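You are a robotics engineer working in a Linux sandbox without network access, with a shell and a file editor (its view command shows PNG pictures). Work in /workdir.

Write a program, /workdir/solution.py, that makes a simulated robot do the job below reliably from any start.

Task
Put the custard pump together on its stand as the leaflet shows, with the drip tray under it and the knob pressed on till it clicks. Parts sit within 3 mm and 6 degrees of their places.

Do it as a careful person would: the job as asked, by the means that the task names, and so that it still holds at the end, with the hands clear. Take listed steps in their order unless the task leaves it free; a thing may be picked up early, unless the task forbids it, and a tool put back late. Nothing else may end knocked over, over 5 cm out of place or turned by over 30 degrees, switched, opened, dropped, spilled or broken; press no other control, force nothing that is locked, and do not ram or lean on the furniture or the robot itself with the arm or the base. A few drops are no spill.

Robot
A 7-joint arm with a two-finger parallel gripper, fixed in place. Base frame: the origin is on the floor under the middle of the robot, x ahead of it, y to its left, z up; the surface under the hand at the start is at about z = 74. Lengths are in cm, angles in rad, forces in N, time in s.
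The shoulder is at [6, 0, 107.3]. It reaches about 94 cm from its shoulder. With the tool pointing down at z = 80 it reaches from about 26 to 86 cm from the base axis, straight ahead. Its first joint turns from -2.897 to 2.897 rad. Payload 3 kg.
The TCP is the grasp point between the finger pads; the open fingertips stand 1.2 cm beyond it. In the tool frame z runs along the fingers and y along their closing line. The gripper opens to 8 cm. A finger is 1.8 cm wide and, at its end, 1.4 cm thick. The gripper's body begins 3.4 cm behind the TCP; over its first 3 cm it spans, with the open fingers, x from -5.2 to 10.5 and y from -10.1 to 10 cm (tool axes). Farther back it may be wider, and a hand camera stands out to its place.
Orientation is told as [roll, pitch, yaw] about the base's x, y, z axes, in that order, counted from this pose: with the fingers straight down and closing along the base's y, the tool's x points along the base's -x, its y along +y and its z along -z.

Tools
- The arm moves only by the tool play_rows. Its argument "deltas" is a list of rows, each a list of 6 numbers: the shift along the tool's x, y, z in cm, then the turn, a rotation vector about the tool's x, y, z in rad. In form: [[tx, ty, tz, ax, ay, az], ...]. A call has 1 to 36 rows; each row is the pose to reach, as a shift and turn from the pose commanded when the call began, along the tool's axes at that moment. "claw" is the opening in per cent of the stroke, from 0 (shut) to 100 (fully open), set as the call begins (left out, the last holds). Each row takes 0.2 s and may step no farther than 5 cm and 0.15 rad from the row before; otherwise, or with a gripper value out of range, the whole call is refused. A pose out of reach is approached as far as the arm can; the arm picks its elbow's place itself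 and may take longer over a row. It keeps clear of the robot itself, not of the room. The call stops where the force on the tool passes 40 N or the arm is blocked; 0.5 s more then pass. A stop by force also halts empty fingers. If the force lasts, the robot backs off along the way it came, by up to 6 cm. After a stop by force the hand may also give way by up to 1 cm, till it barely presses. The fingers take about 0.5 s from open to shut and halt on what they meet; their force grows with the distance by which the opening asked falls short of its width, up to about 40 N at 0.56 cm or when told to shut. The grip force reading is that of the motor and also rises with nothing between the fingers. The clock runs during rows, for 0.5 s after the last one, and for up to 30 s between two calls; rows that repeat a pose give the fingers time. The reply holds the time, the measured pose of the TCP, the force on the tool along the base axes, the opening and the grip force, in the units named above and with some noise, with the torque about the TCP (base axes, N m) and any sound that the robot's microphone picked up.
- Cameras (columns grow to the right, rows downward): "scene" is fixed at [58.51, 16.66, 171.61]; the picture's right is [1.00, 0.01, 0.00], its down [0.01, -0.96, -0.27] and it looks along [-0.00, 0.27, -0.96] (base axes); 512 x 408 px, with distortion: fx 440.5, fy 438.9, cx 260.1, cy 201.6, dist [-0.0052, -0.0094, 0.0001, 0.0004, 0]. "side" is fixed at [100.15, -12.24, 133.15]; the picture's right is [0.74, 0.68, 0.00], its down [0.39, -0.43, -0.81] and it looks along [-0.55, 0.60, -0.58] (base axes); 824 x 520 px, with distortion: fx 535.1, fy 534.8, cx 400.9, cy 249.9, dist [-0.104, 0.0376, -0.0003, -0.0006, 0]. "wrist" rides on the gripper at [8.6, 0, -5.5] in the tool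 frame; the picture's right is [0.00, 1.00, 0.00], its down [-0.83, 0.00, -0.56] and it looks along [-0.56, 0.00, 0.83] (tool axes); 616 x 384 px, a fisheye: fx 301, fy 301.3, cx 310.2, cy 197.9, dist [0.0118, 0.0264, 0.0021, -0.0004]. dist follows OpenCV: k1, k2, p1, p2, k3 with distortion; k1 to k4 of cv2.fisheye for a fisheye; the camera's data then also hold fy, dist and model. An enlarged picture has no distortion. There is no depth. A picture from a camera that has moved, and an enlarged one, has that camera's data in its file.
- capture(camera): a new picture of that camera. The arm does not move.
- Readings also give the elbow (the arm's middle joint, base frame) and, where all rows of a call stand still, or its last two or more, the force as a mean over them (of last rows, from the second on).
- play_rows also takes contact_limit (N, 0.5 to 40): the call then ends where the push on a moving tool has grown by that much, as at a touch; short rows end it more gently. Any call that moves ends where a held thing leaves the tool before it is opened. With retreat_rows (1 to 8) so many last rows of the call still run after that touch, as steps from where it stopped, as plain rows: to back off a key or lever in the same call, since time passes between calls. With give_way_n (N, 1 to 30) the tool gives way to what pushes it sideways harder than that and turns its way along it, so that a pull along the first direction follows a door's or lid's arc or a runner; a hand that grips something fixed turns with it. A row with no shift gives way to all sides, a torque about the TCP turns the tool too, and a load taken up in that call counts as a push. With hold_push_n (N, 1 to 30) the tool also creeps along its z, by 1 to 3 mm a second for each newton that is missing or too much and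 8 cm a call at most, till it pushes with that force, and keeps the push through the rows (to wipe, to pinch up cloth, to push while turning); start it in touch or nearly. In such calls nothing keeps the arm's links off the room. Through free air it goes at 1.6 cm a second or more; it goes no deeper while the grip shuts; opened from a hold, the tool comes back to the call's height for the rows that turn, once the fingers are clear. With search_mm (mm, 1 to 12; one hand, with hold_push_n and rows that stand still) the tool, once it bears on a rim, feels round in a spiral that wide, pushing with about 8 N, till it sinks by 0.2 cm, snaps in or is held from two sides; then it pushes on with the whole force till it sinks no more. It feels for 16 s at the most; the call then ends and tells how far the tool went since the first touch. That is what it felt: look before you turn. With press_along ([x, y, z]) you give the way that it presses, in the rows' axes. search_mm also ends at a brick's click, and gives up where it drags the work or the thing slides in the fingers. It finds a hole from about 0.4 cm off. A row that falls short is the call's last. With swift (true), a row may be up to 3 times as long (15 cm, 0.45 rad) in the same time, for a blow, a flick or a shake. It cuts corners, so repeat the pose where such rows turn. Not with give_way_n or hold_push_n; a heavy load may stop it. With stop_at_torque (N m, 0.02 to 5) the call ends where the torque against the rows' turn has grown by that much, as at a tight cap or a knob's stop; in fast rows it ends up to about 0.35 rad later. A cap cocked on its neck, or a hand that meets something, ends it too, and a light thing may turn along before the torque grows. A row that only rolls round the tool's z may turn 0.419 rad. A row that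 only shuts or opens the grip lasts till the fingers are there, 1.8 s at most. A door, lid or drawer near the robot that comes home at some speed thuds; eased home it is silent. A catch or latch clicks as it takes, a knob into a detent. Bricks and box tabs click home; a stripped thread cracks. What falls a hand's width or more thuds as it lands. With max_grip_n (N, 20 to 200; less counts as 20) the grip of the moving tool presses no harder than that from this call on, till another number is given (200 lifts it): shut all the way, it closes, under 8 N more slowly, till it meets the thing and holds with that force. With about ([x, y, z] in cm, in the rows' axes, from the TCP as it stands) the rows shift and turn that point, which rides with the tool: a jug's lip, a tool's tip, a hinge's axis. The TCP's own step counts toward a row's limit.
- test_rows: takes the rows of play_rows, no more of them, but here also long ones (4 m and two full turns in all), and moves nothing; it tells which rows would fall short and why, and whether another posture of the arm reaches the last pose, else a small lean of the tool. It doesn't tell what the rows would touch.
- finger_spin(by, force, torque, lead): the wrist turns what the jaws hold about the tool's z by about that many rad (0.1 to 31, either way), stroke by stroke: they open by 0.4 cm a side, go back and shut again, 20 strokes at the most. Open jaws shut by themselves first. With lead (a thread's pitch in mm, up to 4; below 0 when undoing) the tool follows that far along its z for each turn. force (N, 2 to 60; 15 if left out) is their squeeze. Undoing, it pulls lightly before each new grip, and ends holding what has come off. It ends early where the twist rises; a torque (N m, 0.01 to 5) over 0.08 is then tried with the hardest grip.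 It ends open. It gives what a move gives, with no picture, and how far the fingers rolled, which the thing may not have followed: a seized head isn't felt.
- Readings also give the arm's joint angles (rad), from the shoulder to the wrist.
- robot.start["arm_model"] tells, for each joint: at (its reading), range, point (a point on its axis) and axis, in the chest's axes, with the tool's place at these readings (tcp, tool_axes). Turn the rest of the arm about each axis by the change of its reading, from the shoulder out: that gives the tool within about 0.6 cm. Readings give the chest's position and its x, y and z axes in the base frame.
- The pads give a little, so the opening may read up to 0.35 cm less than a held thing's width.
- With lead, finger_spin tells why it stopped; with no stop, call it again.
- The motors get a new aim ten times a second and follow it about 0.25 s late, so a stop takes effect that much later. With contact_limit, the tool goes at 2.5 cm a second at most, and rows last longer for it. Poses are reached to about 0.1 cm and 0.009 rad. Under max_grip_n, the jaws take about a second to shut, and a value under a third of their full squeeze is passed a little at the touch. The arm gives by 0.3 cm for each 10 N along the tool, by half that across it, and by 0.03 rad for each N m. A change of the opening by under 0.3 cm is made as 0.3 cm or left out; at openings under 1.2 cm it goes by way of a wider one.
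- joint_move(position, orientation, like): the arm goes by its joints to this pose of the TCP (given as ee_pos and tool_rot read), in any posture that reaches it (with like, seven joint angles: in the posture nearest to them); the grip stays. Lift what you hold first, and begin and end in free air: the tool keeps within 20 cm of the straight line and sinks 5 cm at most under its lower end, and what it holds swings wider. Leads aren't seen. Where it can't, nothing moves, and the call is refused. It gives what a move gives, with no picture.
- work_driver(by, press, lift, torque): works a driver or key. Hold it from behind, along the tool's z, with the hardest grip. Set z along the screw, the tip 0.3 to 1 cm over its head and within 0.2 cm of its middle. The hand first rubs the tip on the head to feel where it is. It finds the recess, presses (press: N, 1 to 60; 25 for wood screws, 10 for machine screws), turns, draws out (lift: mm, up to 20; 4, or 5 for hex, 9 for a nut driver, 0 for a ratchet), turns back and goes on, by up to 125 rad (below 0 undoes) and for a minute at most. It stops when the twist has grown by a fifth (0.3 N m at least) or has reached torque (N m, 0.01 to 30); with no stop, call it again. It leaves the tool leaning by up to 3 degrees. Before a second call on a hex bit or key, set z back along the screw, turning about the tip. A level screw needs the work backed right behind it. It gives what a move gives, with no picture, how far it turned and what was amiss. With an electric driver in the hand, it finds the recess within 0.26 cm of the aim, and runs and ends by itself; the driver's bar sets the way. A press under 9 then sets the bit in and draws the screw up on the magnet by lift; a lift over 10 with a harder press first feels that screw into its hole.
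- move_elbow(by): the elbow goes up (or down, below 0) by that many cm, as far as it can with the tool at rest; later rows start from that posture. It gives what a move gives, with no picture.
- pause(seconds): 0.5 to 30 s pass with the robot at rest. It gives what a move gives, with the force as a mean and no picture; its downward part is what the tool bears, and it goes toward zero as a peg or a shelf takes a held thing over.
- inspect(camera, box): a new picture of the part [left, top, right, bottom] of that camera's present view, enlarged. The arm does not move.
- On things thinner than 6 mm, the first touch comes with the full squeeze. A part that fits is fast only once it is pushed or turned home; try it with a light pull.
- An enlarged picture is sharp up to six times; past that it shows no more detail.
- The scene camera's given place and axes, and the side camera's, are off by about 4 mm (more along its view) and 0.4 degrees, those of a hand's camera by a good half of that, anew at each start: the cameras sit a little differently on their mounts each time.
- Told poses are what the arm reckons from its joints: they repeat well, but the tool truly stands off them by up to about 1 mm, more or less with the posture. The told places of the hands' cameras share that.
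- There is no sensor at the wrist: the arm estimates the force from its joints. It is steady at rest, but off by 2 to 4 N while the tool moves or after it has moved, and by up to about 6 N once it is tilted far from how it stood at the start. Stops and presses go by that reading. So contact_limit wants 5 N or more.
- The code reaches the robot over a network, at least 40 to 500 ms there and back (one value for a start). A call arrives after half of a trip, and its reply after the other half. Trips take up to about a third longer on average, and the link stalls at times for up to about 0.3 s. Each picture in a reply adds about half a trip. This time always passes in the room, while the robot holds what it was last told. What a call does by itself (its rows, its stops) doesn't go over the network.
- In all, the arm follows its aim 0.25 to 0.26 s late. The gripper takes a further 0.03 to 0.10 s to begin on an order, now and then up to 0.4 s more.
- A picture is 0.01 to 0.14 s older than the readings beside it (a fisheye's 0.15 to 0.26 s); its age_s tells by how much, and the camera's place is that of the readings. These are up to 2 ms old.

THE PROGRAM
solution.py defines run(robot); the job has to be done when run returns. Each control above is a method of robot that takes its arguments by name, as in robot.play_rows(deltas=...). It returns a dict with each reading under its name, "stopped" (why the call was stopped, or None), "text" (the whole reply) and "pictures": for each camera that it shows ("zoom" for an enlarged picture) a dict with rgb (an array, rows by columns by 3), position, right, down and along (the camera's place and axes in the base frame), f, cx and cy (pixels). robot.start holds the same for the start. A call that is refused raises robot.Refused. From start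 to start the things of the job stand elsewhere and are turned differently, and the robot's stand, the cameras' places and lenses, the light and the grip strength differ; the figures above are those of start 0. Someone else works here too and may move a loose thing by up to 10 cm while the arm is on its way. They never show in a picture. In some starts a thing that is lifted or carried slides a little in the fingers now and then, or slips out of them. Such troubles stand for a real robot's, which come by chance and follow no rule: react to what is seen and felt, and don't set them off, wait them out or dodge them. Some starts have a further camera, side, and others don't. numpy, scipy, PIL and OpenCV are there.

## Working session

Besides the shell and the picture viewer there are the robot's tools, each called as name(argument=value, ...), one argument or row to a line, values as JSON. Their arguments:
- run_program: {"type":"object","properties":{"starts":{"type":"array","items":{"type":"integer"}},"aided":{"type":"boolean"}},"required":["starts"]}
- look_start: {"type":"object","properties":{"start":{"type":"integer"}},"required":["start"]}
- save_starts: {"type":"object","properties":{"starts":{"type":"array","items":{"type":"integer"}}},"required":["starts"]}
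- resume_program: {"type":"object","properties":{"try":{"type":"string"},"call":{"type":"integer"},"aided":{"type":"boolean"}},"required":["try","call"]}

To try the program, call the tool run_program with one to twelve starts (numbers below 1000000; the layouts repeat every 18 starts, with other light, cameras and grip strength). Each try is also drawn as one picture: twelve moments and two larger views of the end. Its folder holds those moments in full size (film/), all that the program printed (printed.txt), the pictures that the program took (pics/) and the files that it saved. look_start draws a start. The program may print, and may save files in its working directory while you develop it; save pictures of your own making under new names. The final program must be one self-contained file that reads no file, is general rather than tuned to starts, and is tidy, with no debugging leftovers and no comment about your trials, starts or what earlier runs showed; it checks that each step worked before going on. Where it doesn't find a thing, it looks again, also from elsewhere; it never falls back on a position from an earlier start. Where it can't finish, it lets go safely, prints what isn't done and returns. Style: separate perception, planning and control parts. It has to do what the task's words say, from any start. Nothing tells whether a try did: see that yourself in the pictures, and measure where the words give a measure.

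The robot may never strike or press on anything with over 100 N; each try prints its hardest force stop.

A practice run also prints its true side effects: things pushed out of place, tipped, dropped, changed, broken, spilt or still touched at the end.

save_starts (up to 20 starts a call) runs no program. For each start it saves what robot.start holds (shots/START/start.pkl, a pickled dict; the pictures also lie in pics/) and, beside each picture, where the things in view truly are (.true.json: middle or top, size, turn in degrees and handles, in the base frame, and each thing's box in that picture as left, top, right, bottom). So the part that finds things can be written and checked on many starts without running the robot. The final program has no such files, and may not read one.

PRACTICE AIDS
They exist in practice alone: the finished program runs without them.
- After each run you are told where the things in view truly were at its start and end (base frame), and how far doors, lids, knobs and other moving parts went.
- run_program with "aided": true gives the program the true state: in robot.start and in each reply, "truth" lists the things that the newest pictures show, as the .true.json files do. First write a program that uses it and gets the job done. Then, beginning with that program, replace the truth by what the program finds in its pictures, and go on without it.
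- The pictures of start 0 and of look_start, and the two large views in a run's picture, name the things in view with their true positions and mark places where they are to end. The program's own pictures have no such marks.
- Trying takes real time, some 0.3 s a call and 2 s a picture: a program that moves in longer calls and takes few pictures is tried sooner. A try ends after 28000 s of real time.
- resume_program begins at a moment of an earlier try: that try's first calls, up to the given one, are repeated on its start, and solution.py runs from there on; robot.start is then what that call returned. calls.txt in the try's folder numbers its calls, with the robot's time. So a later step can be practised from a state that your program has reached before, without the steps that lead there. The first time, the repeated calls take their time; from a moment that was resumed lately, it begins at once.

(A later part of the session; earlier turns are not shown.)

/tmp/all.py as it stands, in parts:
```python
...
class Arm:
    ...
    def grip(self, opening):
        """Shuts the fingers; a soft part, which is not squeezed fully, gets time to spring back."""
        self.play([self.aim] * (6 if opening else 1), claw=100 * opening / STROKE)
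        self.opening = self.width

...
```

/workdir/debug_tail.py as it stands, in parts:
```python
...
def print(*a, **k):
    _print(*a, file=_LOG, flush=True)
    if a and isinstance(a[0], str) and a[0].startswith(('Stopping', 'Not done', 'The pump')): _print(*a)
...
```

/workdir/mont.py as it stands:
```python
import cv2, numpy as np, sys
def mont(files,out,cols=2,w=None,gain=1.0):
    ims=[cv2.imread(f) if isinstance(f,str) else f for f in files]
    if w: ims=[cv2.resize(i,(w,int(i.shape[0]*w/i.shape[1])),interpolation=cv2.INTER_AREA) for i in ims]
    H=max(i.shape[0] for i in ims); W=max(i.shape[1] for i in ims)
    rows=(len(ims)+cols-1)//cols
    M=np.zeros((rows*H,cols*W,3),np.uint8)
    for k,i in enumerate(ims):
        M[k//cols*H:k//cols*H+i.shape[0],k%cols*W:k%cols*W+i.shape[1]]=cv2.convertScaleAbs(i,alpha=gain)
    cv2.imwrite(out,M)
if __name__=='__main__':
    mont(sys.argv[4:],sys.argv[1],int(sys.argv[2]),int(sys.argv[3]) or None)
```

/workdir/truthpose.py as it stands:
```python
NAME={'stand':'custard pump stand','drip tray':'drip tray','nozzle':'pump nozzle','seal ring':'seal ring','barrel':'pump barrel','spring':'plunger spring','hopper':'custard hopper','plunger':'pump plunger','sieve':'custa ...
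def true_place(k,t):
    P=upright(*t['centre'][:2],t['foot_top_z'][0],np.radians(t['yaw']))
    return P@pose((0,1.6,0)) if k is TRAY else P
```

run_program(
  starts=[8,9,10,11,12,13,14,15,16],
  aided=true,
)

```text
start 8: the program ran to its end; ended at 401 s after 236 calls; force stops 0; side effects: none; picture: runs/023_start8/film.png
truly, at the start (base frame, cm): custard pump stand middle [59.7, 38.1, 77.8], turned -45.0 degrees; drip tray middle [56.8, 14.1, 74.9], turned 67.0 degrees; pump nozzle middle [45.4, 30.4, 76.4], turned 136.0 degrees; seal ring middle [64.2, 26.8, 74.4], turned -94.0 degrees; pump barrel middle [74.4, 12.3, 76.6], turned -113.0 degrees; plunger spring middle [41.4, 24.8, 75.3], turned -23.0 degrees; custard hopper middle [46.1, 56.9, 77.6], turned 119.0 degrees; pump plunger middle [77.6, 31.7, 80.1], turned -49.0 degrees; custard sieve middle [29.6, 51.3, 75.0], turned 17.0 degrees; hopper lid middle [37.9, 39.5, 75.3], turned -40.0 degrees; plunger knob middle [82.6, 26.1, 75.3], turned -80.0 degrees
truly, at the end (base frame, cm): custard pump stand middle [59.7, 38.1, 77.8], turned -45.0 degrees; drip tray middle [57.2, 35.5, 76.4], turned -45.0 degrees; pump nozzle middle [58.3, 36.7, 81.4], turned 127.0 degrees; seal ring middle [58.2, 36.7, 82.0], turned -145.0 degrees; pump barrel middle [58.3, 36.6, 85.0], turned -98.0 degrees; plunger spring middle [58.3, 36.6, 85.1], turned -25.0 degrees; custard hopper middle [58.3, 36.6, 89.8], turned 106.0 degrees; pump plunger middle [58.3, 36.7, 92.0], turned -46.0 degrees; custard sieve middle [58.3, 36.7, 91.9], turned -12.0 degrees; hopper lid middle [58.3, 36.7, 94.1], turned -55.0 degrees; plunger knob middle [58.3, 36.7, 97.9], turned -95.0 degrees; custard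 pump leaflet middle [83.1, 47.3, 87.3], turned -45.0 degrees; pump parts holder middle [75.8, 33.8, 75.1], turned -49.0 degrees
The pump is assembled and the knob has clicked.

start 9: the program ran to its end; ended at 118 s after 66 calls; force stops 0; side effects: cp tray is still touched; picture: runs/023_start9/film.png
truly, at the start (base frame, cm): custard pump stand middle [60.1, 46.2, 77.8], turned -37.0 degrees; drip tray middle [58.1, 22.0, 74.9], turned 170.0 degrees; pump nozzle middle [73.0, 21.7, 76.4], turned 52.0 degrees; seal ring middle [64.8, 11.6, 74.4], turned 6.0 degrees; pump barrel middle [77.3, 25.0, 76.6], turned -91.0 degrees; plunger spring middle [77.4, 37.9, 75.3], turned 153.0 degrees; custard hopper middle [47.6, 59.9, 77.6], turned -49.0 degrees; pump plunger middle [72.6, 33.5, 80.1], turned -51.0 degrees; custard sieve middle [35.8, 53.3, 75.0], turned -138.0 degrees; hopper lid middle [44.2, 32.4, 75.3], turned -89.0 degrees; plunger knob middle [82.5, 31.8, 75.3], turned 94.0 degrees
truly, at the end (base frame, cm): custard pump stand middle [60.1, 46.2, 77.8], turned -37.0 degrees; drip tray middle [56.1, 49.1, 88.9], turned -37.0 degrees; pump nozzle middle [73.0, 21.7, 76.4], turned 52.0 degrees; seal ring middle [64.8, 11.6, 74.4], turned 6.0 degrees; pump barrel middle [77.3, 25.0, 76.6], turned -91.0 degrees; plunger spring middle [77.4, 37.9, 75.3], turned 153.0 degrees; custard hopper middle [47.6, 59.9, 77.6], turned -49.0 degrees; pump plunger middle [72.6, 33.5, 80.1], turned -51.0 degrees; custard sieve middle [35.8, 53.3, 75.0], turned -138.0 degrees; hopper lid middle [44.2, 32.4, 75.3], turned -89.0 degrees; plunger knob middle [82.5, 31.8, 75.3], turned 94.0 degrees; pump parts holder middle [70.9, 35.6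, 75.1], turned -51.0 degrees; custard pump leaflet middle [80.6, 58.5, 87.3], turned -50.0 degrees
Stopping: there is no room to put the drip tray down.
Not done: fitting the drip tray, nozzle, seal ring, barrel, spring, hopper, plunger, sieve, lid, knob.

start 10: the program ran to its end; ended at 421 s after 234 calls; force stops 0; side effects: none; picture: runs/023_start10/film.png
truly, at the start (base frame, cm): custard pump stand middle [61.1, 39.0, 77.8], turned -136.0 degrees; drip tray middle [65.9, 18.7, 74.9], turned -110.0 degrees; pump nozzle middle [76.2, 33.7, 76.4], turned -131.0 degrees; seal ring middle [51.8, 17.8, 74.4], turned -147.0 degrees; pump barrel middle [85.7, 22.3, 76.6], turned -27.0 degrees; plunger spring middle [78.9, 11.0, 75.3], turned -142.0 degrees; custard hopper middle [46.4, 54.9, 77.6], turned -149.0 degrees; pump plunger middle [74.9, 26.1, 80.1], turned -35.0 degrees; custard sieve middle [31.9, 45.3, 75.0], turned -53.0 degrees; hopper lid middle [44.0, 36.6, 75.3], turned -42.0 degrees; plunger knob middle [73.4, 7.8, 75.3], turned 137.0 degrees; tartlet middle [77.4, -5.4, 75.5], turned 135.0 degrees
truly, at the end (base frame, cm): custard pump stand middle [61.1, 39.0, 77.8], turned -136.0 degrees; drip tray middle [58.6, 41.6, 76.4], turned -136.0 degrees; pump nozzle middle [59.8, 40.5, 81.4], turned -146.0 degrees; seal ring middle [59.8, 40.5, 82.0], turned -132.0 degrees; pump barrel middle [59.8, 40.4, 85.0], turned -12.0 degrees; plunger spring middle [59.8, 40.4, 85.1], turned -132.0 degrees; custard hopper middle [59.7, 40.5, 89.8], turned -165.0 degrees; pump plunger middle [59.7, 40.5, 92.0], turned -28.0 degrees; custard sieve middle [59.7, 40.5, 91.9], turned -83.0 degrees; hopper lid middle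 [59.8, 40.5, 94.1], turned -57.0 degrees; plunger knob middle [59.7, 40.5, 97.9], turned 167.0 degrees; custard pump leaflet middle [73.0, 56.9, 87.3], turned -41.0 degrees; pump parts holder middle [72.6, 27.7, 75.1], turned -35.0 degrees
The pump is assembled and the knob has clicked.

start 11: the program ran to its end; ended at 469 s after 256 calls; force stops 0; side effects: none; picture: runs/023_start11/film.png
truly, at the start (base frame, cm): custard pump stand middle [53.4, 35.1, 77.8], turned -49.0 degrees; drip tray middle [42.7, 22.3, 74.9], turned -170.0 degrees; pump nozzle middle [74.5, 21.8, 76.4], turned -16.0 degrees; seal ring middle [51.9, 5.4, 74.4], turned 144.0 degrees; pump barrel middle [56.6, 9.7, 76.6], turned 7.0 degrees; plunger spring middle [62.5, 14.6, 75.3], turned 110.0 degrees; custard hopper middle [43.3, 45.7, 77.6], turned -43.0 degrees; pump plunger middle [71.3, 26.3, 80.1], turned -35.0 degrees; custard sieve middle [36.3, 61.7, 75.0], turned -101.0 degrees; hopper lid middle [24.2, 41.5, 75.3], turned -153.0 degrees; plunger knob middle [64.6, 5.5, 75.3], turned -139.0 degrees; pump parts holder middle [69.0, 27.9, 75.1], turned -35.0 degrees
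truly, at the end (base frame, cm): custard pump stand middle [53.4, 35.1, 77.8], turned -49.0 degrees; drip tray middle [50.8, 32.8, 76.4], turned -49.0 degrees; pump nozzle middle [51.9, 33.8, 81.4], turned 44.0 degrees; seal ring middle [51.9, 33.8, 82.0], turned 176.0 degrees; pump barrel middle [52.0, 33.8, 85.0], turned 21.0 degrees; plunger spring middle [52.1, 33.8, 85.1], turned 128.0 degrees; custard hopper middle [52.0, 33.8, 89.8], turned -56.0 degrees; pump plunger middle [52.0, 33.8, 92.0], turned -29.0 degrees; custard sieve middle [52.0, 33.8, 91.9], turned -129.0 degrees; hopper lid middle [52.0, 33.8, 94.1], turned 178.0 degrees; plunger knob middle [52.0, 33.8, 97.9], turned -109.0 degrees; custard pump leaflet middle [74.6, 51.7, 87.3], turned -33.0 degrees; pump parts holder middle [69.0, 27.9, 75.1], turned -35.0 degrees
The pump is assembled and the knob has clicked.

start 12: the program ran to its end; ended at 197 s after 105 calls; force stops 0; side effects: none; picture: runs/023_start12/film.png
truly, at the start (base frame, cm): custard pump stand middle [51.5, 39.1, 77.8], turned -43.0 degrees; drip tray middle [61.1, 18.0, 74.9], turned 132.0 degrees; pump nozzle middle [39.7, 31.9, 76.4], turned 75.0 degrees; seal ring middle [39.9, 31.7, 74.4], turned -125.0 degrees; pump barrel middle [73.7, 24.7, 76.6], turned -90.0 degrees; plunger spring middle [45.4, 22.1, 75.3], turned -99.0 degrees; custard hopper middle [39.1, 47.3, 77.6], turned -52.0 degrees; pump plunger middle [69.8, 31.0, 80.1], turned -46.0 degrees; custard sieve middle [28.2, 55.3, 75.0], turned -44.0 degrees; hopper lid middle [23.8, 39.9, 75.3], turned -144.0 degrees; plunger knob middle [29.9, 31.8, 75.3], turned 59.0 degrees
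truly, at the end (base frame, cm): custard pump stand middle [51.5, 39.1, 77.8], turned -43.0 degrees; drip tray middle [49.1, 36.4, 76.4], turned -43.0 degrees; pump nozzle middle [50.2, 37.6, 81.4], turned 75.0 degrees; seal ring middle [53.4, 33.9, 76.8], turned -148.0 degrees; pump barrel middle [73.7, 24.7, 76.6], turned -90.0 degrees; plunger spring middle [45.4, 22.1, 75.3], turned -99.0 degrees; custard hopper middle [39.1, 47.3, 77.6], turned -52.0 degrees; pump plunger middle [69.8, 31.0, 80.1], turned -46.0 degrees; custard sieve middle [28.2, 55.3, 75.0], turned -44.0 degrees; hopper lid middle [23.8, 39.9, 75.3], turned -144.0 degrees; plunger knob middle [29.9, 31.8, 75.3], turned 59.0 degrees; pump parts holder middle [67.9, 33.1, 75.1], turned -46.0 degrees; custard pump leaflet middle [66.5, 55.8, 87.3], turned -42.0 degrees; tartlet middle [78.6, 10.0, 75.5], turned -125.0 degrees; narrow tray middle [75.7, 7.1, 74.4], turned -45.0 degrees; tartlet middle [72.7, 4.1, 75.5], turned -175.0 degrees
Stopping: there is no room to put the seal ring down.
Not done: fitting the seal ring, barrel, spring, hopper, plunger, sieve, lid, knob.

start 13: the program ran to its end; ended at 425 s after 264 calls; force stops 0; side effects: none; picture: runs/023_start13/film.png
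truly, at the start (base frame, cm): custard pump stand middle [66.0, 32.5, 77.8], turned -40.0 degrees; drip tray middle [63.0, 10.4, 74.9], turned 15.0 degrees; pump nozzle middle [85.7, 27.7, 76.4], turned -125.0 degrees; seal ring middle [85.1, 8.8, 74.4], turned 25.0 degrees; pump barrel middle [76.1, 12.8, 76.6], turned 105.0 degrees; plunger spring middle [72.3, 1.5, 75.3], turned -107.0 degrees; custard hopper middle [55.6, 42.6, 77.6], turned -50.0 degrees; pump plunger middle [79.9, 22.0, 80.1], turned -46.0 degrees; custard sieve middle [49.0, 55.6, 75.0], turned -119.0 degrees; hopper lid middle [37.5, 32.9, 75.3], turned -56.0 degrees; plunger knob middle [51.0, 24.6, 75.3], turned 149.0 degrees
truly, at the end (base frame, cm): custard pump stand middle [66.0, 32.5, 77.8], turned -40.0 degrees; drip tray middle [63.8, 29.8, 76.4], turned -40.0 degrees; seal ring middle [64.8, 31.0, 82.0], turned -86.0 degrees; pump barrel middle [64.7, 31.0, 85.0], turned 105.0 degrees; plunger spring middle [64.7, 31.0, 85.1], turned -89.0 degrees; custard hopper middle [64.7, 31.0, 89.8], turned -65.0 degrees; pump plunger middle [64.7, 31.0, 92.0], turned -29.0 degrees; custard sieve middle [64.7, 31.0, 91.9], turned -132.0 degrees; hopper lid middle [64.8, 31.0, 94.1], turned -41.0 degrees; plunger knob middle [64.7, 31.0, 97.9], turned 149.0 degrees; pump parts holder middle [78.0, 24.0, 75.1], turned -46.0 degrees; custard pump leaflet middle [84.3, 50.5, 87.3], turned -39.0 degrees
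The pump is assembled and the knob has clicked.

start 14: the program ran to its end; ended at 567 s after 309 calls; force stops 0; side effects: none; picture: runs/023_start14/film.png
truly, at the start (base frame, cm): custard pump stand middle [59.2, 48.0, 77.8], turned -42.0 degrees; drip tray middle [48.1, 34.5, 74.9], turned 66.0 degrees; pump nozzle middle [63.5, 32.3, 76.4], turned -13.0 degrees; seal ring middle [66.1, 11.5, 74.4], turned 79.0 degrees; pump barrel middle [71.1, 27.0, 76.6], turned -96.0 degrees; plunger spring middle [59.5, 28.8, 75.3], turned 50.0 degrees; custard hopper middle [40.8, 61.7, 77.6], turned -151.0 degrees; pump plunger middle [73.4, 37.2, 80.1], turned -34.0 degrees; custard sieve middle [26.8, 53.6, 75.0], turned 51.0 degrees; hopper lid middle [35.7, 43.4, 75.3], turned -59.0 degrees; plunger knob middle [61.3, 21.3, 75.3], turned 82.0 degrees; pump parts holder middle [71.1, 38.8, 75.1], turned -34.0 degrees
truly, at the end (base frame, cm): custard pump stand middle [59.2, 48.0, 77.8], turned -42.0 degrees; drip tray middle [56.9, 45.4, 76.4], turned -42.0 degrees; pump nozzle middle [57.9, 46.5, 81.4], turned 29.0 degrees; seal ring middle [57.9, 46.6, 82.0], turned 141.0 degrees; pump barrel middle [57.9, 46.5, 85.0], turned -80.0 degrees; plunger spring middle [58.0, 46.4, 85.1], turned 63.0 degrees; custard hopper middle [57.9, 46.4, 89.8], turned -168.0 degrees; pump plunger middle [58.0, 46.5, 92.0], turned -13.0 degrees; custard sieve middle [57.9, 46.5, 91.9], turned 20.0 degrees; hopper lid middle [57.9, 46.5, 94.1], turned -73.0 degrees; plunger knob middle [58.0, 46.5, 97.9], turned 112.0 degrees; custard pump leaflet middle [78.3, 61.2, 87.3], turned -50.0 degrees; pump parts holder middle [71.0, 39.0, 75.1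], turned -33.0 degrees
truly, parts that move: pink tart box inner wall turns from 90 (shut) to 0 (open) degrees: -0 at the start, -0 to -0 on the way, -0 at the end
The pump is assembled and the knob has clicked.

start 15: the program ran to its end; ended at 522 s after 276 calls; force stops 0; side effects: none; picture: runs/023_start15/film.png
truly, at the start (base frame, cm): custard pump stand middle [68.4, -19.4, 77.8], turned -90.0 degrees; drip tray middle [52.0, -35.5, 74.9], turned -35.0 degrees; pump nozzle middle [79.7, -31.7, 76.4], turned -48.0 degrees; seal ring middle [62.8, -36.4, 74.4], turned 99.0 degrees; pump barrel middle [58.5, -49.0, 76.6], turned -22.0 degrees; plunger spring middle [56.3, -18.3, 75.3], turned 110.0 degrees; custard hopper middle [70.6, -2.3, 77.6], turned 102.0 degrees; pump plunger middle [69.9, -41.9, 80.1], turned -97.0 degrees; custard sieve middle [52.1, 6.5, 75.0], turned -166.0 degrees; hopper lid middle [47.2, -9.1, 75.3], turned 97.0 degrees; plunger knob middle [48.4, -23.2, 75.3], turned 76.0 degrees
truly, at the end (base frame, cm): custard pump stand middle [68.4, -19.4, 77.8], turned -90.0 degrees; drip tray middle [64.8, -19.5, 76.4], turned -90.0 degrees; pump nozzle middle [66.3, -19.5, 81.4], turned -48.0 degrees; seal ring middle [66.3, -19.5, 82.0], turned 134.0 degrees; pump barrel middle [66.2, -19.5, 85.0], turned -6.0 degrees; plunger spring middle [66.3, -19.5, 85.1], turned 107.0 degrees; custard hopper middle [66.2, -19.4, 89.8], turned 87.0 degrees; pump plunger middle [66.2, -19.5, 92.0], turned -74.0 degrees; custard sieve middle [66.2, -19.4, 91.9], turned 164.0 degrees; hopper lid middle [66.2, -19.4, 94.1], turned 97.0 degrees; plunger knob middle [66.2, -19.5, 97.9], turned 90.0 degrees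; custard pump leaflet middle [93.0, -25.0, 87.3], turned -91.0 degrees; pump parts holder middle [70.2, -39.2, 75.1], turned -97.0 degrees
The pump is assembled and the knob has clicked.

start 16: the program ran to its end; ended at 414 s after 261 calls; force stops 0; side effects: none; picture: runs/023_start16/film.png
truly, at the start (base frame, cm): custard pump stand middle [55.8, 52.2, 77.8], turned -44.0 degrees; drip tray middle [49.3, 30.7, 74.9], turned 162.0 degrees; pump nozzle middle [64.8, 24.5, 76.4], turned 177.0 degrees; seal ring middle [55.5, 19.4, 74.4], turned 119.0 degrees; pump barrel middle [62.9, 17.7, 76.6], turned 133.0 degrees; plunger spring middle [67.2, 32.6, 75.3], turned 1.0 degrees; custard hopper middle [39.1, 62.1, 77.6], turned -75.0 degrees; pump plunger middle [70.6, 40.0, 80.1], turned -65.0 degrees; custard sieve middle [23.6, 57.2, 75.0], turned 132.0 degrees; hopper lid middle [30.5, 44.0, 75.3], turned -119.0 degrees; plunger knob middle [83.5, 39.3, 75.3], turned -98.0 degrees; tartlet middle [70.3, 8.8, 75.5], turned 135.0 degrees
truly, at the end (base frame, cm): custard pump stand middle [55.8, 52.2, 77.8], turned -44.0 degrees; drip tray middle [53.2, 49.6, 76.4], turned -44.0 degrees; seal ring middle [54.4, 50.7, 82.0], turned 136.0 degrees; pump barrel middle [54.5, 50.7, 85.0], turned 163.0 degrees; custard hopper middle [54.5, 50.7, 89.8], turned -88.0 degrees; pump plunger middle [54.5, 50.6, 92.0], turned -45.0 degrees; custard sieve middle [54.5, 50.6, 91.9], turned 101.0 degrees; hopper lid middle [54.5, 50.7, 94.1], turned -134.0 degrees; plunger knob middle [54.5, 50.6, 97.9], turned -82.0 degrees; custard pump leaflet middle [70.0, 69.4, 87.3], turned -40.0 degrees; pump parts holder middle [69.4,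 42.5, 75.1], turned -65.0 degrees
truly, parts that move: pink tart box inner wall turns from 90 (shut) to 0 (open) degrees: -0 at the start, -0 to -0 on the way, -0 at the end
The pump is assembled and the knob has clicked.
```

```bash
cd /workdir; W=170 ./S 023; W=170 ./L 023 9 | tail -32
```

```text
== 023_start10 real time 383 cpu 38
  #230 play_[18] {'contact_limit': 20} t413 [59.87, 40.54, 98.65] w3.71/28 heard: snap | stopped in row 13: CONTACT
== 023_start11 real time 430 cpu 45
PUT_ASIDE drip tray (after #35)
  #252 play_[18] {'contact_limit': 20} t462 [52.24, 33.8, 98.71] w3.67/43 heard: snap | stopped in row 11: CONTACT
   held seal ring 0.41/0.44 slid [-0.   -0.02  0.44] turn [ 0.   -0.12 -0.  ] err [-0.  -0.1  0.1] tilt 0.4/0 nom err [0.08 0.02 0.46] 
== 023_start12 real time 180 cpu 34
PUT_ASIDE drip tray (after #39)
Looking again: the seal ring is not in the fingers as it should be.
Looking again: there is no room to put the seal ring down.
Looking again: there is no room to put the seal ring down.
Looking again: there is no room to put the seal ring down.
Looking again: there is no room to put the seal ring down.
Looking again: there is no room to put the seal ring down.
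Looking again: there is no room to put the seal ring down.
Looking again: there is no room to put the seal ring down.
Looking again: there is no room to put the seal ring down.
Looking again: there is no room to put the seal ring down.
Looking again: there is no room to put the seal ring down.
Looking again: there is no room to put the seal ring down.
Stopping: there is no room to put the seal ring down.
While withdrawing: there is no room to put the seal ring down.
While withdrawing: there is no room to put the seal ring down.
While withdrawing: there is no room to put the seal ring down.
Not done: fitting the seal ring, barrel, spring, hopper, plunger, sieve, lid, knob.
   held seal ring 0.13/0.45 slid [ 0.18 -0.    0.27] turn [ 0.  34.5 -0. ] err [-3.25  3.57 10.99] tilt 35.0/149 nom err [-3.18  3.66 11.26] 
== 023_start13 real time 387 cpu 50
Looking again: the fingers did not close on the spring.
   fallen spring 0.28 lead [66.2  1.9 73.9] err [-0.02 -0.   -0.02] tilt 0.5/0 cpu 8
  #260 play_[18] {'contact_limit': 20} t419 [64.92, 31.08, 98.53] w3.67/39 heard: snap | stopped in row 13: CONTACT
== 023_start14 real time 532 cpu 107
Looking again: the part has slipped out of the fingers.
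   fallen nozzle 0.43 lead [63.5 32.4 74. ] err [ 0.01 -0.   -0.02] tilt 0.0/0 cpu 18
Looking again: the part has slipped out of the fingers.
   fallen nozzle 0.44 lead [63.5 32.3 74. ] err [-0.    0.02 -0.02] tilt 0.0/0 cpu 18
Looking again: the part has slipped out of the fingers.
   fallen nozzle 0.45 lead [63.5 32.6 74. ] err [-0.05 -0.01 -0.02] tilt 0.0/0 cpu 19
  #305 play_[18] {'contact_limit': 20} t560 [58.01, 46.51, 98.72] w3.68/43 heard: snap | stopped in row 13: CONTACT
== 023_start15 real time 520 cpu 86
Looking again: the fingers did not close on the drip tray.
   fallen drip tray 0.57 lead [ 53.  -40.5  74. ] err [ 0.03  0.05 -0.  ] tilt 0.0/0 yaw 0.5 cpu 33
PUT_ASIDE drip tray (after #62)
  #272 play_[18] {'contact_limit': 20} t515 [66.21, -19.37, 98.63] w3.67/31 heard: snap | stopped in row 11: CONTACT
   held seal ring 0.40/0.45 slid [0.05 0.02 0.46] turn [-0.   0.2  0. ] err [-0.09  0.09  0.1 ] tilt 0.9/0 nom err [0.04 0.1  0.43] 
== 023_start16 real time 376 cpu 51
TAMP seal ring (after #94)
Looking again: the hopper is not as it was.
   fallen hopper 0.49 lead [44.2 67.7 74. ] err [-0.    0.06  0.01] tilt 0.0/0 cpu 11
  #257 play_[18] {'contact_limit': 20} t408 [54.24, 50.52, 98.96] w3.65/32 heard: snap | stopped in row 13: CONTACT
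   held seal ring 0.39/0.44 slid [-0.11  0.01  0.32] turn [-0.   -0.73 -0.  ] err [-0.02 -0.02  0.01] tilt 0.5/0 nom err [-0.04  0.02  0.24] 
== 023_start8 real time 358 cpu 39
  #232 play_[18] {'contact_limit': 20} t394 [58.15, 36.52, 98.73] w3.65/38 heard: snap | stopped in row 12: CONTACT
== 023_start9 real time 114 cpu 23
PUT_ASIDE drip tray (after #38)
Looking again: the drip tray cannot be put in as it is held.
Looking again: there is no room to put the drip tray down.
Looking again: there is no room to put the drip tray down.
Looking again: there is no room to put the drip tray down.
Looking again: there is no room to put the drip tray down.
Looking again: there is no room to put the drip tray down.
Looking again: there is no room to put the drip tray down.
Looking again: there is no room to put the drip tray down.
Looking again: there is no room to put the drip tray down.
Looking again: there is no room to put the drip tray down.
Looking again: there is no room to put the drip tray down.
Looking again: there is no room to put the drip tray down.
Stopping: there is no room to put the drip tray down.
While withdrawing: there is no room to put the drip tray down.
While withdrawing: there is no room to put the drip tray down.
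While withdrawing: there is no room to put the drip tray down.
Not done: fitting the drip tray, nozzle, seal ring, barrel, spring, hopper, plunger, sieve, lid, knob.
   held drip tray 0.23/0.41 slid [-1.88  0.01 -3.84] turn [  0.   -26.97  -0.  ] err [0.45 0.79 3.6 ] tilt 27.3/5 yaw 0.2 nom err [-0.09  0.03  0.32] 
Looking again: there is no room to put the drip tray down.
FREE_HAND  (after #66)
Looking again: there is no room to put the drip tray down.
FREE_HAND  (after #66)
Looking again: there is no room to put the drip tray down.
FREE_HAND  (after #66)
Looking again: there is no room to put the drip tray down.
FREE_HAND  (after #66)
Looking again: there is no room to put the drip tray down.
FREE_HAND  (after #66)
Looking again: there is no room to put the drip tray down.
FREE_HAND  (after #66)
Looking again: there is no room to put the drip tray down.
FREE_HAND  (after #66)
Looking again: there is no room to put the drip tray down.
FREE_HAND  (after #66)
Looking again: there is no room to put the drip tray down.
FREE_HAND  (after #66)
Looking again: there is no room to put the drip tray down.
FREE_HAND  (after #66)
Looking again: there is no room to put the drip tray down.
FREE_HAND  (after #66)
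Stopping: there is no room to put the drip tray down.
WITHDRAW  (after #66)
FREE_HAND  (after #66)
While withdrawing: there is no room to put the drip tray down.
FREE_HAND  (after #66)
While withdrawing: there is no room to put the drip tray down.
FREE_HAND  (after #66)
While withdrawing: there is no room to put the drip tray down.
Not done: fitting the drip tray, nozzle, seal ring, barrel, spring, hopper, plunger, sieve, lid, knob.
real time 114 cpu 23
```

```bash
cd /workdir && W=190 ./L 023 9 | grep -A22 "^FIT" | head -26; W=190 ./L 023 12 | grep -A16 "^FIT seal" | head -18; W=190 ./L 023 14 | grep -A16 "^FIT nozzle" | grep -v "fallen\|strays\|EXAM" | head -48 | tail -32; ls runs/023_start9/fit_06* runs/023_start12/fit_10*
```

```text
FIT drip tray (after #55)
PICK drip tray (after #55)
  #56 play_[1] {'claw': 40.0} t99 [56.46, 20.05, 82.68] F[1.9, -0.1, 0.7] w3.25/0 q3=0.13 
  #57 play_[8]  t101 [56.36, 19.72, 82.65] F[-0.7, -0.1, 2.1] w3.25/0 q3=0.29 
   resting drip tray 0.46 moved [-0.04  0.02 -0.01] err [-0.06 -0.   -0.07] tilt 0.0/0 yaw 0.1
  #59 play_[5]  t104 [56.35, 19.82, 80.1] F[-1.0, -0.5, 3.1] w3.25/0 q3=0.26 
  #60 play_[11] {'contact_limit': 7} t107 [56.32, 19.85, 75.53] F[-0.2, -0.9, 3.5] w3.25/0 q3=0.21 
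  #61 play_[1] {'claw': 0.0} t108 [56.32, 19.84, 75.55] F[-0.2, -1.0, 3.3] w1.33/25 q3=0.21 
   held drip tray 0.41/0.00 slid [ 0.03  0.01 -0.02] turn [ 0.14 -0.47 -0.09] err [-0.11 -0.01 -0.07] tilt 0.5/0 yaw 0.2 nom err [-0.08  0.01 -0.07] 
  #63 play_[6]  t111 [56.34, 19.8, 79.12] F[-1.3, -0.4, 0.5] w1.33/25 q3=0.25 
  #64 play_[14]  t115 [53.41, 45.66, 89.95] F[-0.2, -1.9, 2.2] w1.33/25 q3=0.32 
   held drip tray 0.23/0.41 slid [-1.88  0.01 -3.84] turn [  0.   -26.97  -0.  ] err [0.45 0.79 3.6 ] tilt 27.3/5 yaw 0.2 nom err [-0.09  0.03  0.32] 
   resting stand 0.33 moved [ 0.03 -0.02 -0.02] err [-0.01 -0.01 -0.06] tilt 0.0/0 yaw 0.2
Looking again: the drip tray cannot be put in as it is held.
FREE_HAND  (after #66)
Looking again: there is no room to put the drip tray down.
FREE_HAND  (after #66)
Looking again: there is no room to put the drip tray down.
FREE_HAND  (after #66)
Looking again: there is no room to put the drip tray down.
FREE_HAND  (after #66)
Looking again: there is no room to put the drip tray down.
FREE_HAND  (after #66)
FIT seal ring (after #94)
PICK seal ring (after #94)
  #95 play_[1] {'claw': 65.0} t179 [50.17, 37.64, 90.26] F[0.9, 2.0, -1.4] w5.20/0 q3=0.00 
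  #97 play_[6]  t183 [39.97, 31.63, 82.24] F[0.5, 0.6, -2.0] w5.20/0 q3=0.03 
   resting seal ring 0.52 moved [-0.05  0.01 -0.01] err [ 0.02 -0.04 -0.  ] tilt 0.0/0
  #99 play_[5]  t186 [39.95, 31.61, 79.76] F[1.1, 0.6, -1.5] w5.20/0 q3=0.03 
  #100 play_[11] {'contact_limit': 7} t189 [39.88, 31.64, 75.24] F[-0.3, 0.9, -0.3] w5.20/0 q3=0.00 
  #101 play_[6] {'claw': 44.38} t191 [39.87, 31.63, 75.24] F[-0.4, 1.0, -0.4] w3.56/2 q3=0.00 
   held seal ring 0.45/0.00 slid [ 0.16 -0.01 -0.08] turn [0.02 0.37 0.  ] err [-0.09 -0.15  0.07] tilt 0.4/0 nom err [ 0.01 -0.03 -0.  ] 
   shares red [0.99]
  #103 play_[6]  t194 [39.86, 31.64, 78.74] F[0.8, 1.8, -1.7] w3.56/1 q3=0.00 
  #104 play_[10]  t197 [50.18, 37.52, 88.9] F[0.2, 0.4, -0.8] w3.51/0 q3=0.01 
   held seal ring 0.13/0.45 slid [ 0.18 -0.    0.27] turn [ 0.  34.5 -0. ] err [-3.25  3.57 10.99] tilt 35.0/149 nom err [-3.18  3.66 11.26] 
Looking again: the seal ring is not in the fingers as it should be.
FREE_HAND  (after #105)
Looking again: there is no room to put the seal ring down.
FREE_HAND  (after #105)
   resting plunger 0.37 moved [ 0. -0. -0.] err [-0.07  0.05 -0.02] tilt 0.0/0
--
FIT nozzle (after #81)
PICK nozzle (after #81)
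  #82 play_[1] {'claw': 47.5} t149 [63.4, 32.38, 84.99] F[-1.7, 0.9, 1.0] w3.80/0 q3=-0.02 
   resting nozzle 0.46 moved [-0.    0.01 -0.  ] err [ 0.    0.01 -0.02] tilt 0.0/0
  #85 play_[5]  t155 [63.49, 32.28, 82.83] F[-2.3, 1.2, 0.6] w3.80/0 q3=0.02 
  #86 play_[11] {'contact_limit': 7} t158 [63.51, 32.29, 78.36] F[-1.3, -0.4, 2.0] w3.80/0 q3=0.02 
  #87 play_[1] {'claw': 0.0} t159 [63.51, 32.3, 78.37] F[-1.1, -0.2, 2.2] w2.32/43 q3=0.02 
   held nozzle 0.41/0.00 slid [0.   0.03 0.  ] turn [ 0.14 -0.16  0.  ] err [-0.02  0.02 -0.02] tilt 0.2/0 nom err [ 0.01  0.   -0.02] 
  #89 play_[6]  t161 [63.52, 32.31, 81.85] F[-1.2, 0.8, 0.8] w0.00/34 q3=0.03 stopped in row 6: the held thing left the tool; the commanded pose is now the measured one
Looking again: the part has slipped out of the fingers.
FREE_HAND  (after #89)
  #90 play_[1] {'claw': 47.5} t162 [63.52, 32.31, 81.86] F[-1.0, 0.9, 0.9] w3.80/0 q3=0.03 
  #91 play_[7]  t164 [63.5, 32.31, 86.82] F[-1.3, 0.7, 1.1] w3.80/0 q3=0.03 
SURVEY nozzle (after #91)
  #92 play_[9]  t166 [63.44, 32.28, 105.97] F[-1.7, 0.1, -2.2] w3.80/0 q3=0.05 
  #96 play_[1] {'claw': 100.0} t174 [21.06, 28.26, 105.95] F[-1.2, 1.0, 0.0] w8.00/0 q3=0.02 
   resting plunger 0.37 moved [ 0.  0. -0.] err [-0.07  0.05 -0.02] tilt 0.0/0
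--
FIT nozzle (after #106)
PICK nozzle (after #106)
  #107 play_[1] {'claw': 47.5} t210 [63.54, 32.33, 84.98] F[-0.2, 0.8, -1.5] w3.76/0 q3=0.04 
   resting nozzle 0.46 moved [0.01 0.02 0.  ] err [ 0.01  0.04 -0.01] tilt 0.0/0
  #110 play_[5]  t216 [63.47, 32.51, 82.81] F[-1.4, 0.8, 0.8] w3.76/0 q3=0.01 
  #111 play_[11] {'contact_limit': 7} t219 [63.44, 32.45, 78.37] F[-1.7, 1.2, 0.2] w3.76/0 q3=0.01 
  #112 play_[1] {'claw': 0.0} t220 [63.46, 32.46, 78.4] F[-0.8, 0.4, 1.3] w2.32/43 q3=0.01 
   held nozzle 0.41/0.00 slid [ 0.01 -0.07  0.01] turn [ 0.73 -0.29  0.  ] err [-0.01 -0.07 -0.02] tilt 0.7/1 nom err [-0.02 -0.02 -0.01] 
  #114 play_[6]  t222 [63.49, 32.48, 81.82] F[-1.3, -0.4, -1.0] w2.32/43 q3=0.02 
  #115 play_[10]  t224 [62.67, 35.23, 89.95] F[0.1, 0.1, -1.7] w0.00/33 q3=0.04 stopped in row 5: the held thing left the tool; the commanded pose is now the measured one
Looking again: the part has slipped out of the fingers.
FREE_HAND  (after #115)
runs/023_start12/fit_102_held_ring.jpg
runs/023_start12/fit_105_held_ring.jpg
runs/023_start9/fit_062_held_tray.jpg
runs/023_start9/fit_065_held_tray.jpg
runs/023_start9/fit_066_stand.jpg
```

```bash
cd /workdir && python3 mont.py /tmp/m.jpg 2 560 runs/023_start9/fit_062_held_tray.jpg runs/023_start9/fit_065_held_tray.jpg runs/023_start12/fit_102_held_ring.jpg runs/023_start12/fit_105_held_ring.jpg; W=150 ./L 023 14 | grep -B2 "left the tool" | tail -3
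```

```text
   held nozzle 0.41/0.00 slid [ 0.01 -0.07  0.01] turn [ 0.73 -0.29  0.  ] err [-0.01 -0.07 -0.02] tilt 0.7/1 nom err [-0.02 -0.02 -0.01] 
  #114 play_[6]  t222 [63.49, 32.48, 81.82] F[-1.3, -0.4, -1.0] w2.32/43 q3=0.02 
  #115 play_[10]  t224 [62.67, 35.23, 89.95] F[0.1, 0.1, -1.7] w0.00/33 q3=0.04 stopped in row 5: the held thing left the tool; the commanded pose is 
```

View /tmp/m.jpg

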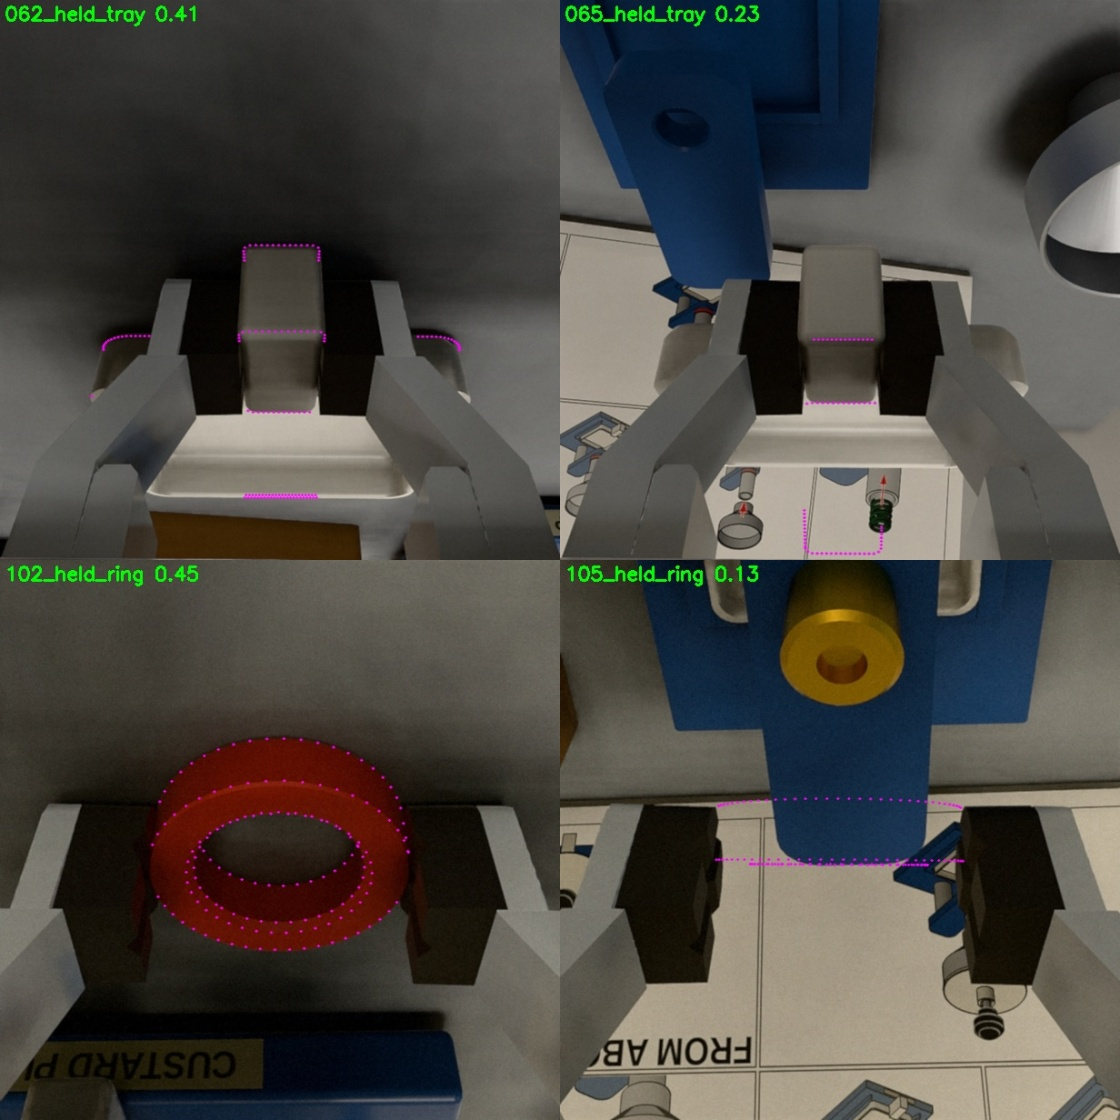

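```bash
cd /workdir && python3 - <<'EOF'
import glob,re
for f in sorted(glob.glob('runs/0*/log.txt')):
    L=open(f,errors='ignore').read().split('\n'); part=None; ev=[]; grip=None; n=0
    for i,l in enumerate(L):
        m=re.match(r'PICK (.*?) *\(',l) or re.match(r'(?:FIT|TAKE|PICK) ([a-z ]+)',l)
        if m: part=m.group(1).split()[-1]
        m=re.search(r't(\d+) \[([-\d.]+), ([-\d.]+), ([-\d.]+)\]',l)
        if m and ("'claw': 0.0" in l or "'claw': 44.38" in l): grip=[float(x) for x in m.groups()]; n+=1
        if 'left the tool' in l and m and grip:
            p=[float(x) for x in m.groups()]; ev.append('%s#%d dt%d dz%.0f dxy%.0f'%(part,n,p[0]-grip[0],p[3]-grip[3],((p[1]-grip[1])**2+(p[2]-grip[2])**2)**.5))
        if 'is not in the fingers' in l: ev.append('%s#%d gone?'%(part,n))
        m=re.match(r'   held (.*?) [-\d.]+/([\d.]+) slid \[ *([-\d.]+) +([-\d.]+) +([-\d.]+) *\]',l)
        if m and float(m.group(2))>0 and float(m.group(3))**2+float(m.group(5))**2>0.05: ev.append('(slide %s#%d %s %s)'%(m.group(1).split()[-1],n,m.group(3),m.group(5)))
    if n: print(f[5:-8],n,'|',', '.join(ev))
EOF
```

```text
009_start1 2 | 
010_start1 5 | (slide hopper#5 -0.15 1.99)
013_start0 1 | 
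013_start6 3 | 
014_start0 13 | 
014_start6 7 | spring#4 dt5 dz17 dxy1, spring#5 dt5 dz18 dxy6, spring#6 dt5 dz18 dxy4, spring#7 dt5 dz18 dxy6
020_start0 10 | 
020_start1 2 | nozzle#2 dt3 dz12 dxy1
020_start2 3 | (slide ring#3 -0.81 0.57), ring#3 gone?, ring#3 gone?, (slide ring#3 -0.44 -1.26), ring#3 gone?, ring#3 gone?, ring#3 gone?, ring#3 gone?, ring#3 gone?
020_start3 12 | (slide sieve#9 -0. 0.3)
020_start4 9 | (slide ring#2 0.01 0.34)
020_start5 12 | barrel#4 dt3 dz3 dxy0, hopper#7 dt5 dz16 dxy0, (slide knob#12 -0.03 0.27)
020_start6 15 | knob#9 dt5 dz23 dxy0, knob#13 dt5 dz17 dxy0, (slide knob#15 -0.53 0.99), knob#15 dt78 dz19 dxy0
020_start7 11 | (slide ring#3 -0.03 0.42)
021_start1 4 | (slide ring#3 -0.23 0.46), ring#3 gone?
021_start17 11 | 
021_start2 11 | 
021_start6 2 | nozzle#2 dt3 dz4 dxy0
022_start14 10 | 
022_start16 14 | 
022_start5 14 | sieve#1 dt2 dz3 dxy0, (slide tray#4 0.52 -3.5)
022_start8 11 | ring#8 gone?
023_start10 10 | 
023_start11 11 | (slide ring#4 -0. 0.44)
023_start12 4 | (slide ring#4 0.18 0.27), ring#4 gone?
023_start13 11 | 
023_start14 13 | nozzle#2 dt2 dz3 dxy0, nozzle#3 dt2 dz3 dxy0, nozzle#4 dt4 dz12 dxy3
023_start15 12 | (slide ring#5 0.05 0.46)
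023_start16 10 | (slide ring#3 -0.11 0.32)
023_start8 10 | 
023_start9 2 | (slide tray#2 -1.88 -3.84)
```

```bash
cd /workdir && python3 - <<'EOF'
import glob,re
for f in sorted(glob.glob('runs/0[12]*/log.txt')):
    L=open(f,errors='ignore').read().split('\n'); ev={}
    for i,l in enumerate(L):
        m=re.match(r'   held (.*?) [-\d.]+/([\d.]+) slid \[ *([-\d.]+) +([-\d.]+) +([-\d.]+) *\] turn \[ *([-\d.]+) +([-\d.]+)',l)
        if m and float(m.group(2))>0: ev.setdefault(m.group(1).split()[-1],[]).append('%.2f'%float(m.group(5)))
    g=[re.search(r' w([\d.]+/\d+)',l).group(1) for l in L if "'claw': 44.38" in l]
    if ev: print(f[5:-8],' '.join('%s %s'%(k[:3],','.join(v)) for k,v in ev.items()),g[:1])
EOF
```

```text
010_start1 tra 0.00 noz -0.01 rin 0.00 bar -0.01 spr -0.06 hop 1.99 []
013_start0 tra 0.03 []
013_start6 tra 0.05 noz -0.02 rin 0.05 bar -0.06 []
014_start0 tra 0.02,0.04 noz -0.00 rin -0.01 bar -0.02 spr -0.06 hop 0.03 plu -0.03 sie 0.02 lid -0.02 kno -0.06,-0.07,-0.05,-0.05,0.00,-0.06,0.00,0.01,-0.01,-0.01,-0.04,0.00,-0.06,-0.04,-0.06 []
014_start6 tra -0.01 noz 0.04 rin -0.01 bar -0.00 []
020_start0 tra -0.01,0.05 noz -0.03 rin -0.00 bar 0.02 spr -0.02 hop 0.03 plu -0.01 sie 0.01 lid -0.03 kno 0.01 []
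020_start1 tra 0.02 []
020_start2 tra 0.01,-0.00 noz -0.04 rin 0.57,-1.26 []
020_start3 tra 0.02 noz -0.01 rin 0.20 bar -0.03 plu 0.01,0.00 spr 0.01,0.00 hop 0.04 sie 0.30 lid -0.05 kno -0.02 []
020_start4 tra -0.02 noz -0.02 rin 0.34 bar -0.01 spr -0.07 hop 0.03 plu 0.02 sie 0.02 lid 0.04 kno -0.04 []
020_start5 tra -0.00 noz 0.00 rin 0.04 bar -0.02 spr -0.02 hop 0.03 plu 0.00 sie -0.00 lid -0.07 kno 0.27 []
020_start6 tra 0.01 noz -0.00 rin -0.02 bar 0.01 spr -0.04 hop 0.07 plu 0.01 sie -0.00 lid -0.03 kno -0.01,0.02,-0.03,0.00,0.13,0.11,0.09,0.03,0.06,0.09,0.08,0.07,-0.05,-0.03,-0.03,0.02,0.99,-0.17,-0.01 []
020_start7 kno 0.07,-0.02 tra 0.00 noz 0.02 rin 0.42 bar -0.02 spr -0.03 hop 0.04 plu 0.02 sie -0.02 lid -0.01 []
021_start1 tra 0.06 noz 0.00 rin 0.46 plu 0.03 ['3.56/1']
021_start17 tra 0.03,0.01 noz -0.01 rin 0.16 bar -0.02 spr -0.03 hop 0.02 plu -0.02 sie 0.01 lid 0.04 kno 0.01 ['3.55/0']
021_start2 tra -0.07,-0.02 noz -0.01 rin 0.01 bar -0.00 spr -0.06 hop 0.05 plu -0.01 sie -0.01 lid -0.02 kno 0.03 ['3.55/1']
021_start6 tra 0.01 []
022_start14 hop 0.06 ['3.44/2']
022_start16 hop 0.08 noz -0.03,0.03,0.01 bar 0.11 plu 0.02 ['3.49/1']
022_start5 tra -3.50 noz 0.02,0.02 hop 0.07 ['3.41/1']
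022_start8 hop -0.03,0.01 ['3.50/0']
023_start10 tra -0.02 noz -0.00 rin 0.15 bar 0.02 spr -0.02 hop 0.02 plu 0.01 sie -0.01 lid -0.02 kno 0.02 ['3.56/1']
023_start11 tra 0.13,0.07 noz -0.02 rin 0.44 bar 0.03 spr -0.02 hop 0.02,-0.00 plu 0.01 sie 0.01 lid 0.01 kno -0.01 ['3.53/1']
023_start12 tra -0.05,-0.02 noz 0.03 rin 0.27 ['3.56/2']
023_start13 tra 0.03 noz 0.02 rin -0.02 bar 0.01 spr -0.06 hop 0.04 plu 0.04 sie 0.02 lid -0.01 kno 0.00 ['3.51/0']
023_start14 tra 0.17 noz -0.07 rin 0.14 bar 0.02 spr -0.02 hop 0.10 plu 0.02 sie -0.07 lid 0.03 kno -0.04 ['3.52/2']
023_start15 tra -0.02,-0.00 noz -0.03 rin 0.46 bar 0.04 spr 0.01 hop 0.01 plu -0.02 sie 0.02 lid -0.02 kno -0.00 ['3.56/2']
023_start16 tra -0.02 noz 0.02 rin 0.32 bar -0.02 spr -0.03 hop 0.01 plu 0.01 sie 0.04 lid 0.03 kno 0.00 ['3.53/0']
023_start8 tra 0.09 noz -0.03 rin 0.03 bar -0.03 spr -0.02 hop 0.04 plu -0.02 sie -0.01 lid 0.00 kno 0.03 ['3.46/1']
023_start9 tra -0.04,-3.84 []
```

```bash
cd /workdir && sed -n 1,80p src/e_fit.py; grep -l "claw': 3[0-9]\.\|claw': 4[0-3]\." runs/00*/log.txt runs/00*/printed.txt 2>/dev/null | head; cat mkexp.sh
```

```text
@dataclass
class Match:
    place: np.ndarray
    score: float


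def nudged(place, frame, motion):
    """The pose after a small shift and turn (six numbers) in the axes of `frame`."""
    return frame @ pose(motion[:3], turn(motion[3:])) @ inverse(frame) @ place


def edge_pull(tracing, edges, place, frame, reach):
    """The normal equations of the small motion that brings traced points onto the edges found for them."""
    found, normals, weights = edges
    pixels = tracing.pixels(place)
    errors = np.sum((pixels - found) * normals, axis=1)
    slopes = np.array([np.sum((tracing.pixels(nudged(place, frame, 1e-4 * motion)) - pixels) * normals, axis=1) / 1e-4
                       for motion in np.eye(6)])
    weighted = slopes * weights * 25 / len(pixels) / ((0.4 * reach) ** 2 + errors ** 2)
    return weighted @ slopes.T, -weighted @ errors


def polish(views, shape, start, slack, frame, reach=6.0):
    """Slides a shape onto the pictures' edges. `slack` is the spread allowed to each of its six motions."""
    slack, place, tracings = np.maximum(slack, 1e-6), start, []
    for stage, span in enumerate(np.maximum(reach * 0.62 ** np.arange(6), 2.0)):
        if stage % 2 == 0:
            tracings = [tracing for view in views if len((tracing := Tracing(view, shape, place)).points) >= 12]
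        if not tracings:
            return Match(place, 0.0)
        edges = [tracing.nearest_edges(place, span) for tracing in tracings]
        for _ in range(3):
            stiffness, pull = map(sum, zip(*(edge_pull(*pair, place, frame, span) for pair in zip(tracings, edges))))
            moved = inverse(frame) @ place @ inverse(start) @ frame
            strain = np.clip(np.r_[moved[:3, 3], turn_vector(moved)] / slack, -30, 30)
            step = np.linalg.solve(stiffness * np.outer(slack, slack) + np.eye(6), pull * slack - strain)
            place = nudged(place, frame, step * slack)
    scores = [tracing.agreement(place, place[None], np.clip(tracing.view.scale(place[:3, 3]) / 40, 1.0, 2.0))[0]
              for tracing in tracings]
    return Match(place, float(sum(scores) / len(views)))


def best_of(matches):
    return max(matches, key=lambda match: match.score)


def scan(views, shape, guesses, directions, span, keep=3, lifts=(0,), pitch=None):
    """Tries each guess on a grid of shifts along two directions, at each of the lifts.

    Gives the best poses and the grid's step in pixels.
    """
    scale = views[0].scale(guesses[0][:3, 3])
    count = int(span / pitch + 0.5 if pitch else np.clip(span * scale / 1.5, 2, 18 if len(guesses) < 4 else 9))
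    steps = np.linspace(-span, span, 2 * count + 1)
    shifts = np.array(list(itertools.product(steps, steps, lifts))) @ np.vstack([directions, UP])
    step = span / count * scale
    found = []
    for guess in guesses:
        others = np.repeat(guess[None], len(shifts), axis=0)
        others[:, :3, 3] += shifts
        scores = sum(Tracing(view, shape, guess, 140 // len(views)).agreement(guess, others, max(0.6 * step, 1.0))
                     for view in views)
        for _ in range(2):
            best = scores.argmax()
            found.append(Match(others[best].copy(), float(scores[best])))
            scores[np.linalg.norm(shifts - shifts[best], axis=1) < 2.5 * span / count] = -1
    return sorted(found, key=lambda match: -match.score)[:keep], step


def locate(view, shape, guesses, span, slack):
    """The best pose of a shape near the guesses, which may be off by `span` along the table."""
    found, step = scan([view], shape, guesses, np.eye(3)[:2], span)
    return best_of(polish([view], shape, match.place, slack, pose(middle_of(shape, match.place)), 2 + 1.5 * step)
                   for match in found)


def spun(place, turns):
    return [place @ upright(0, 0, 0, 2 * np.pi * index / turns) for index in range(turns)]

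runs/009_start1/log.txt
runs/008_start1/printed.txt
#!/bin/bash
cd /workdir; cat src/*.py truthpose.py debug_tail.py > solution.py; cat >> solution.py <<F

$(cat $1)
F
python3 -c "import ast;ast.parse(open('solution.py').read())"
```

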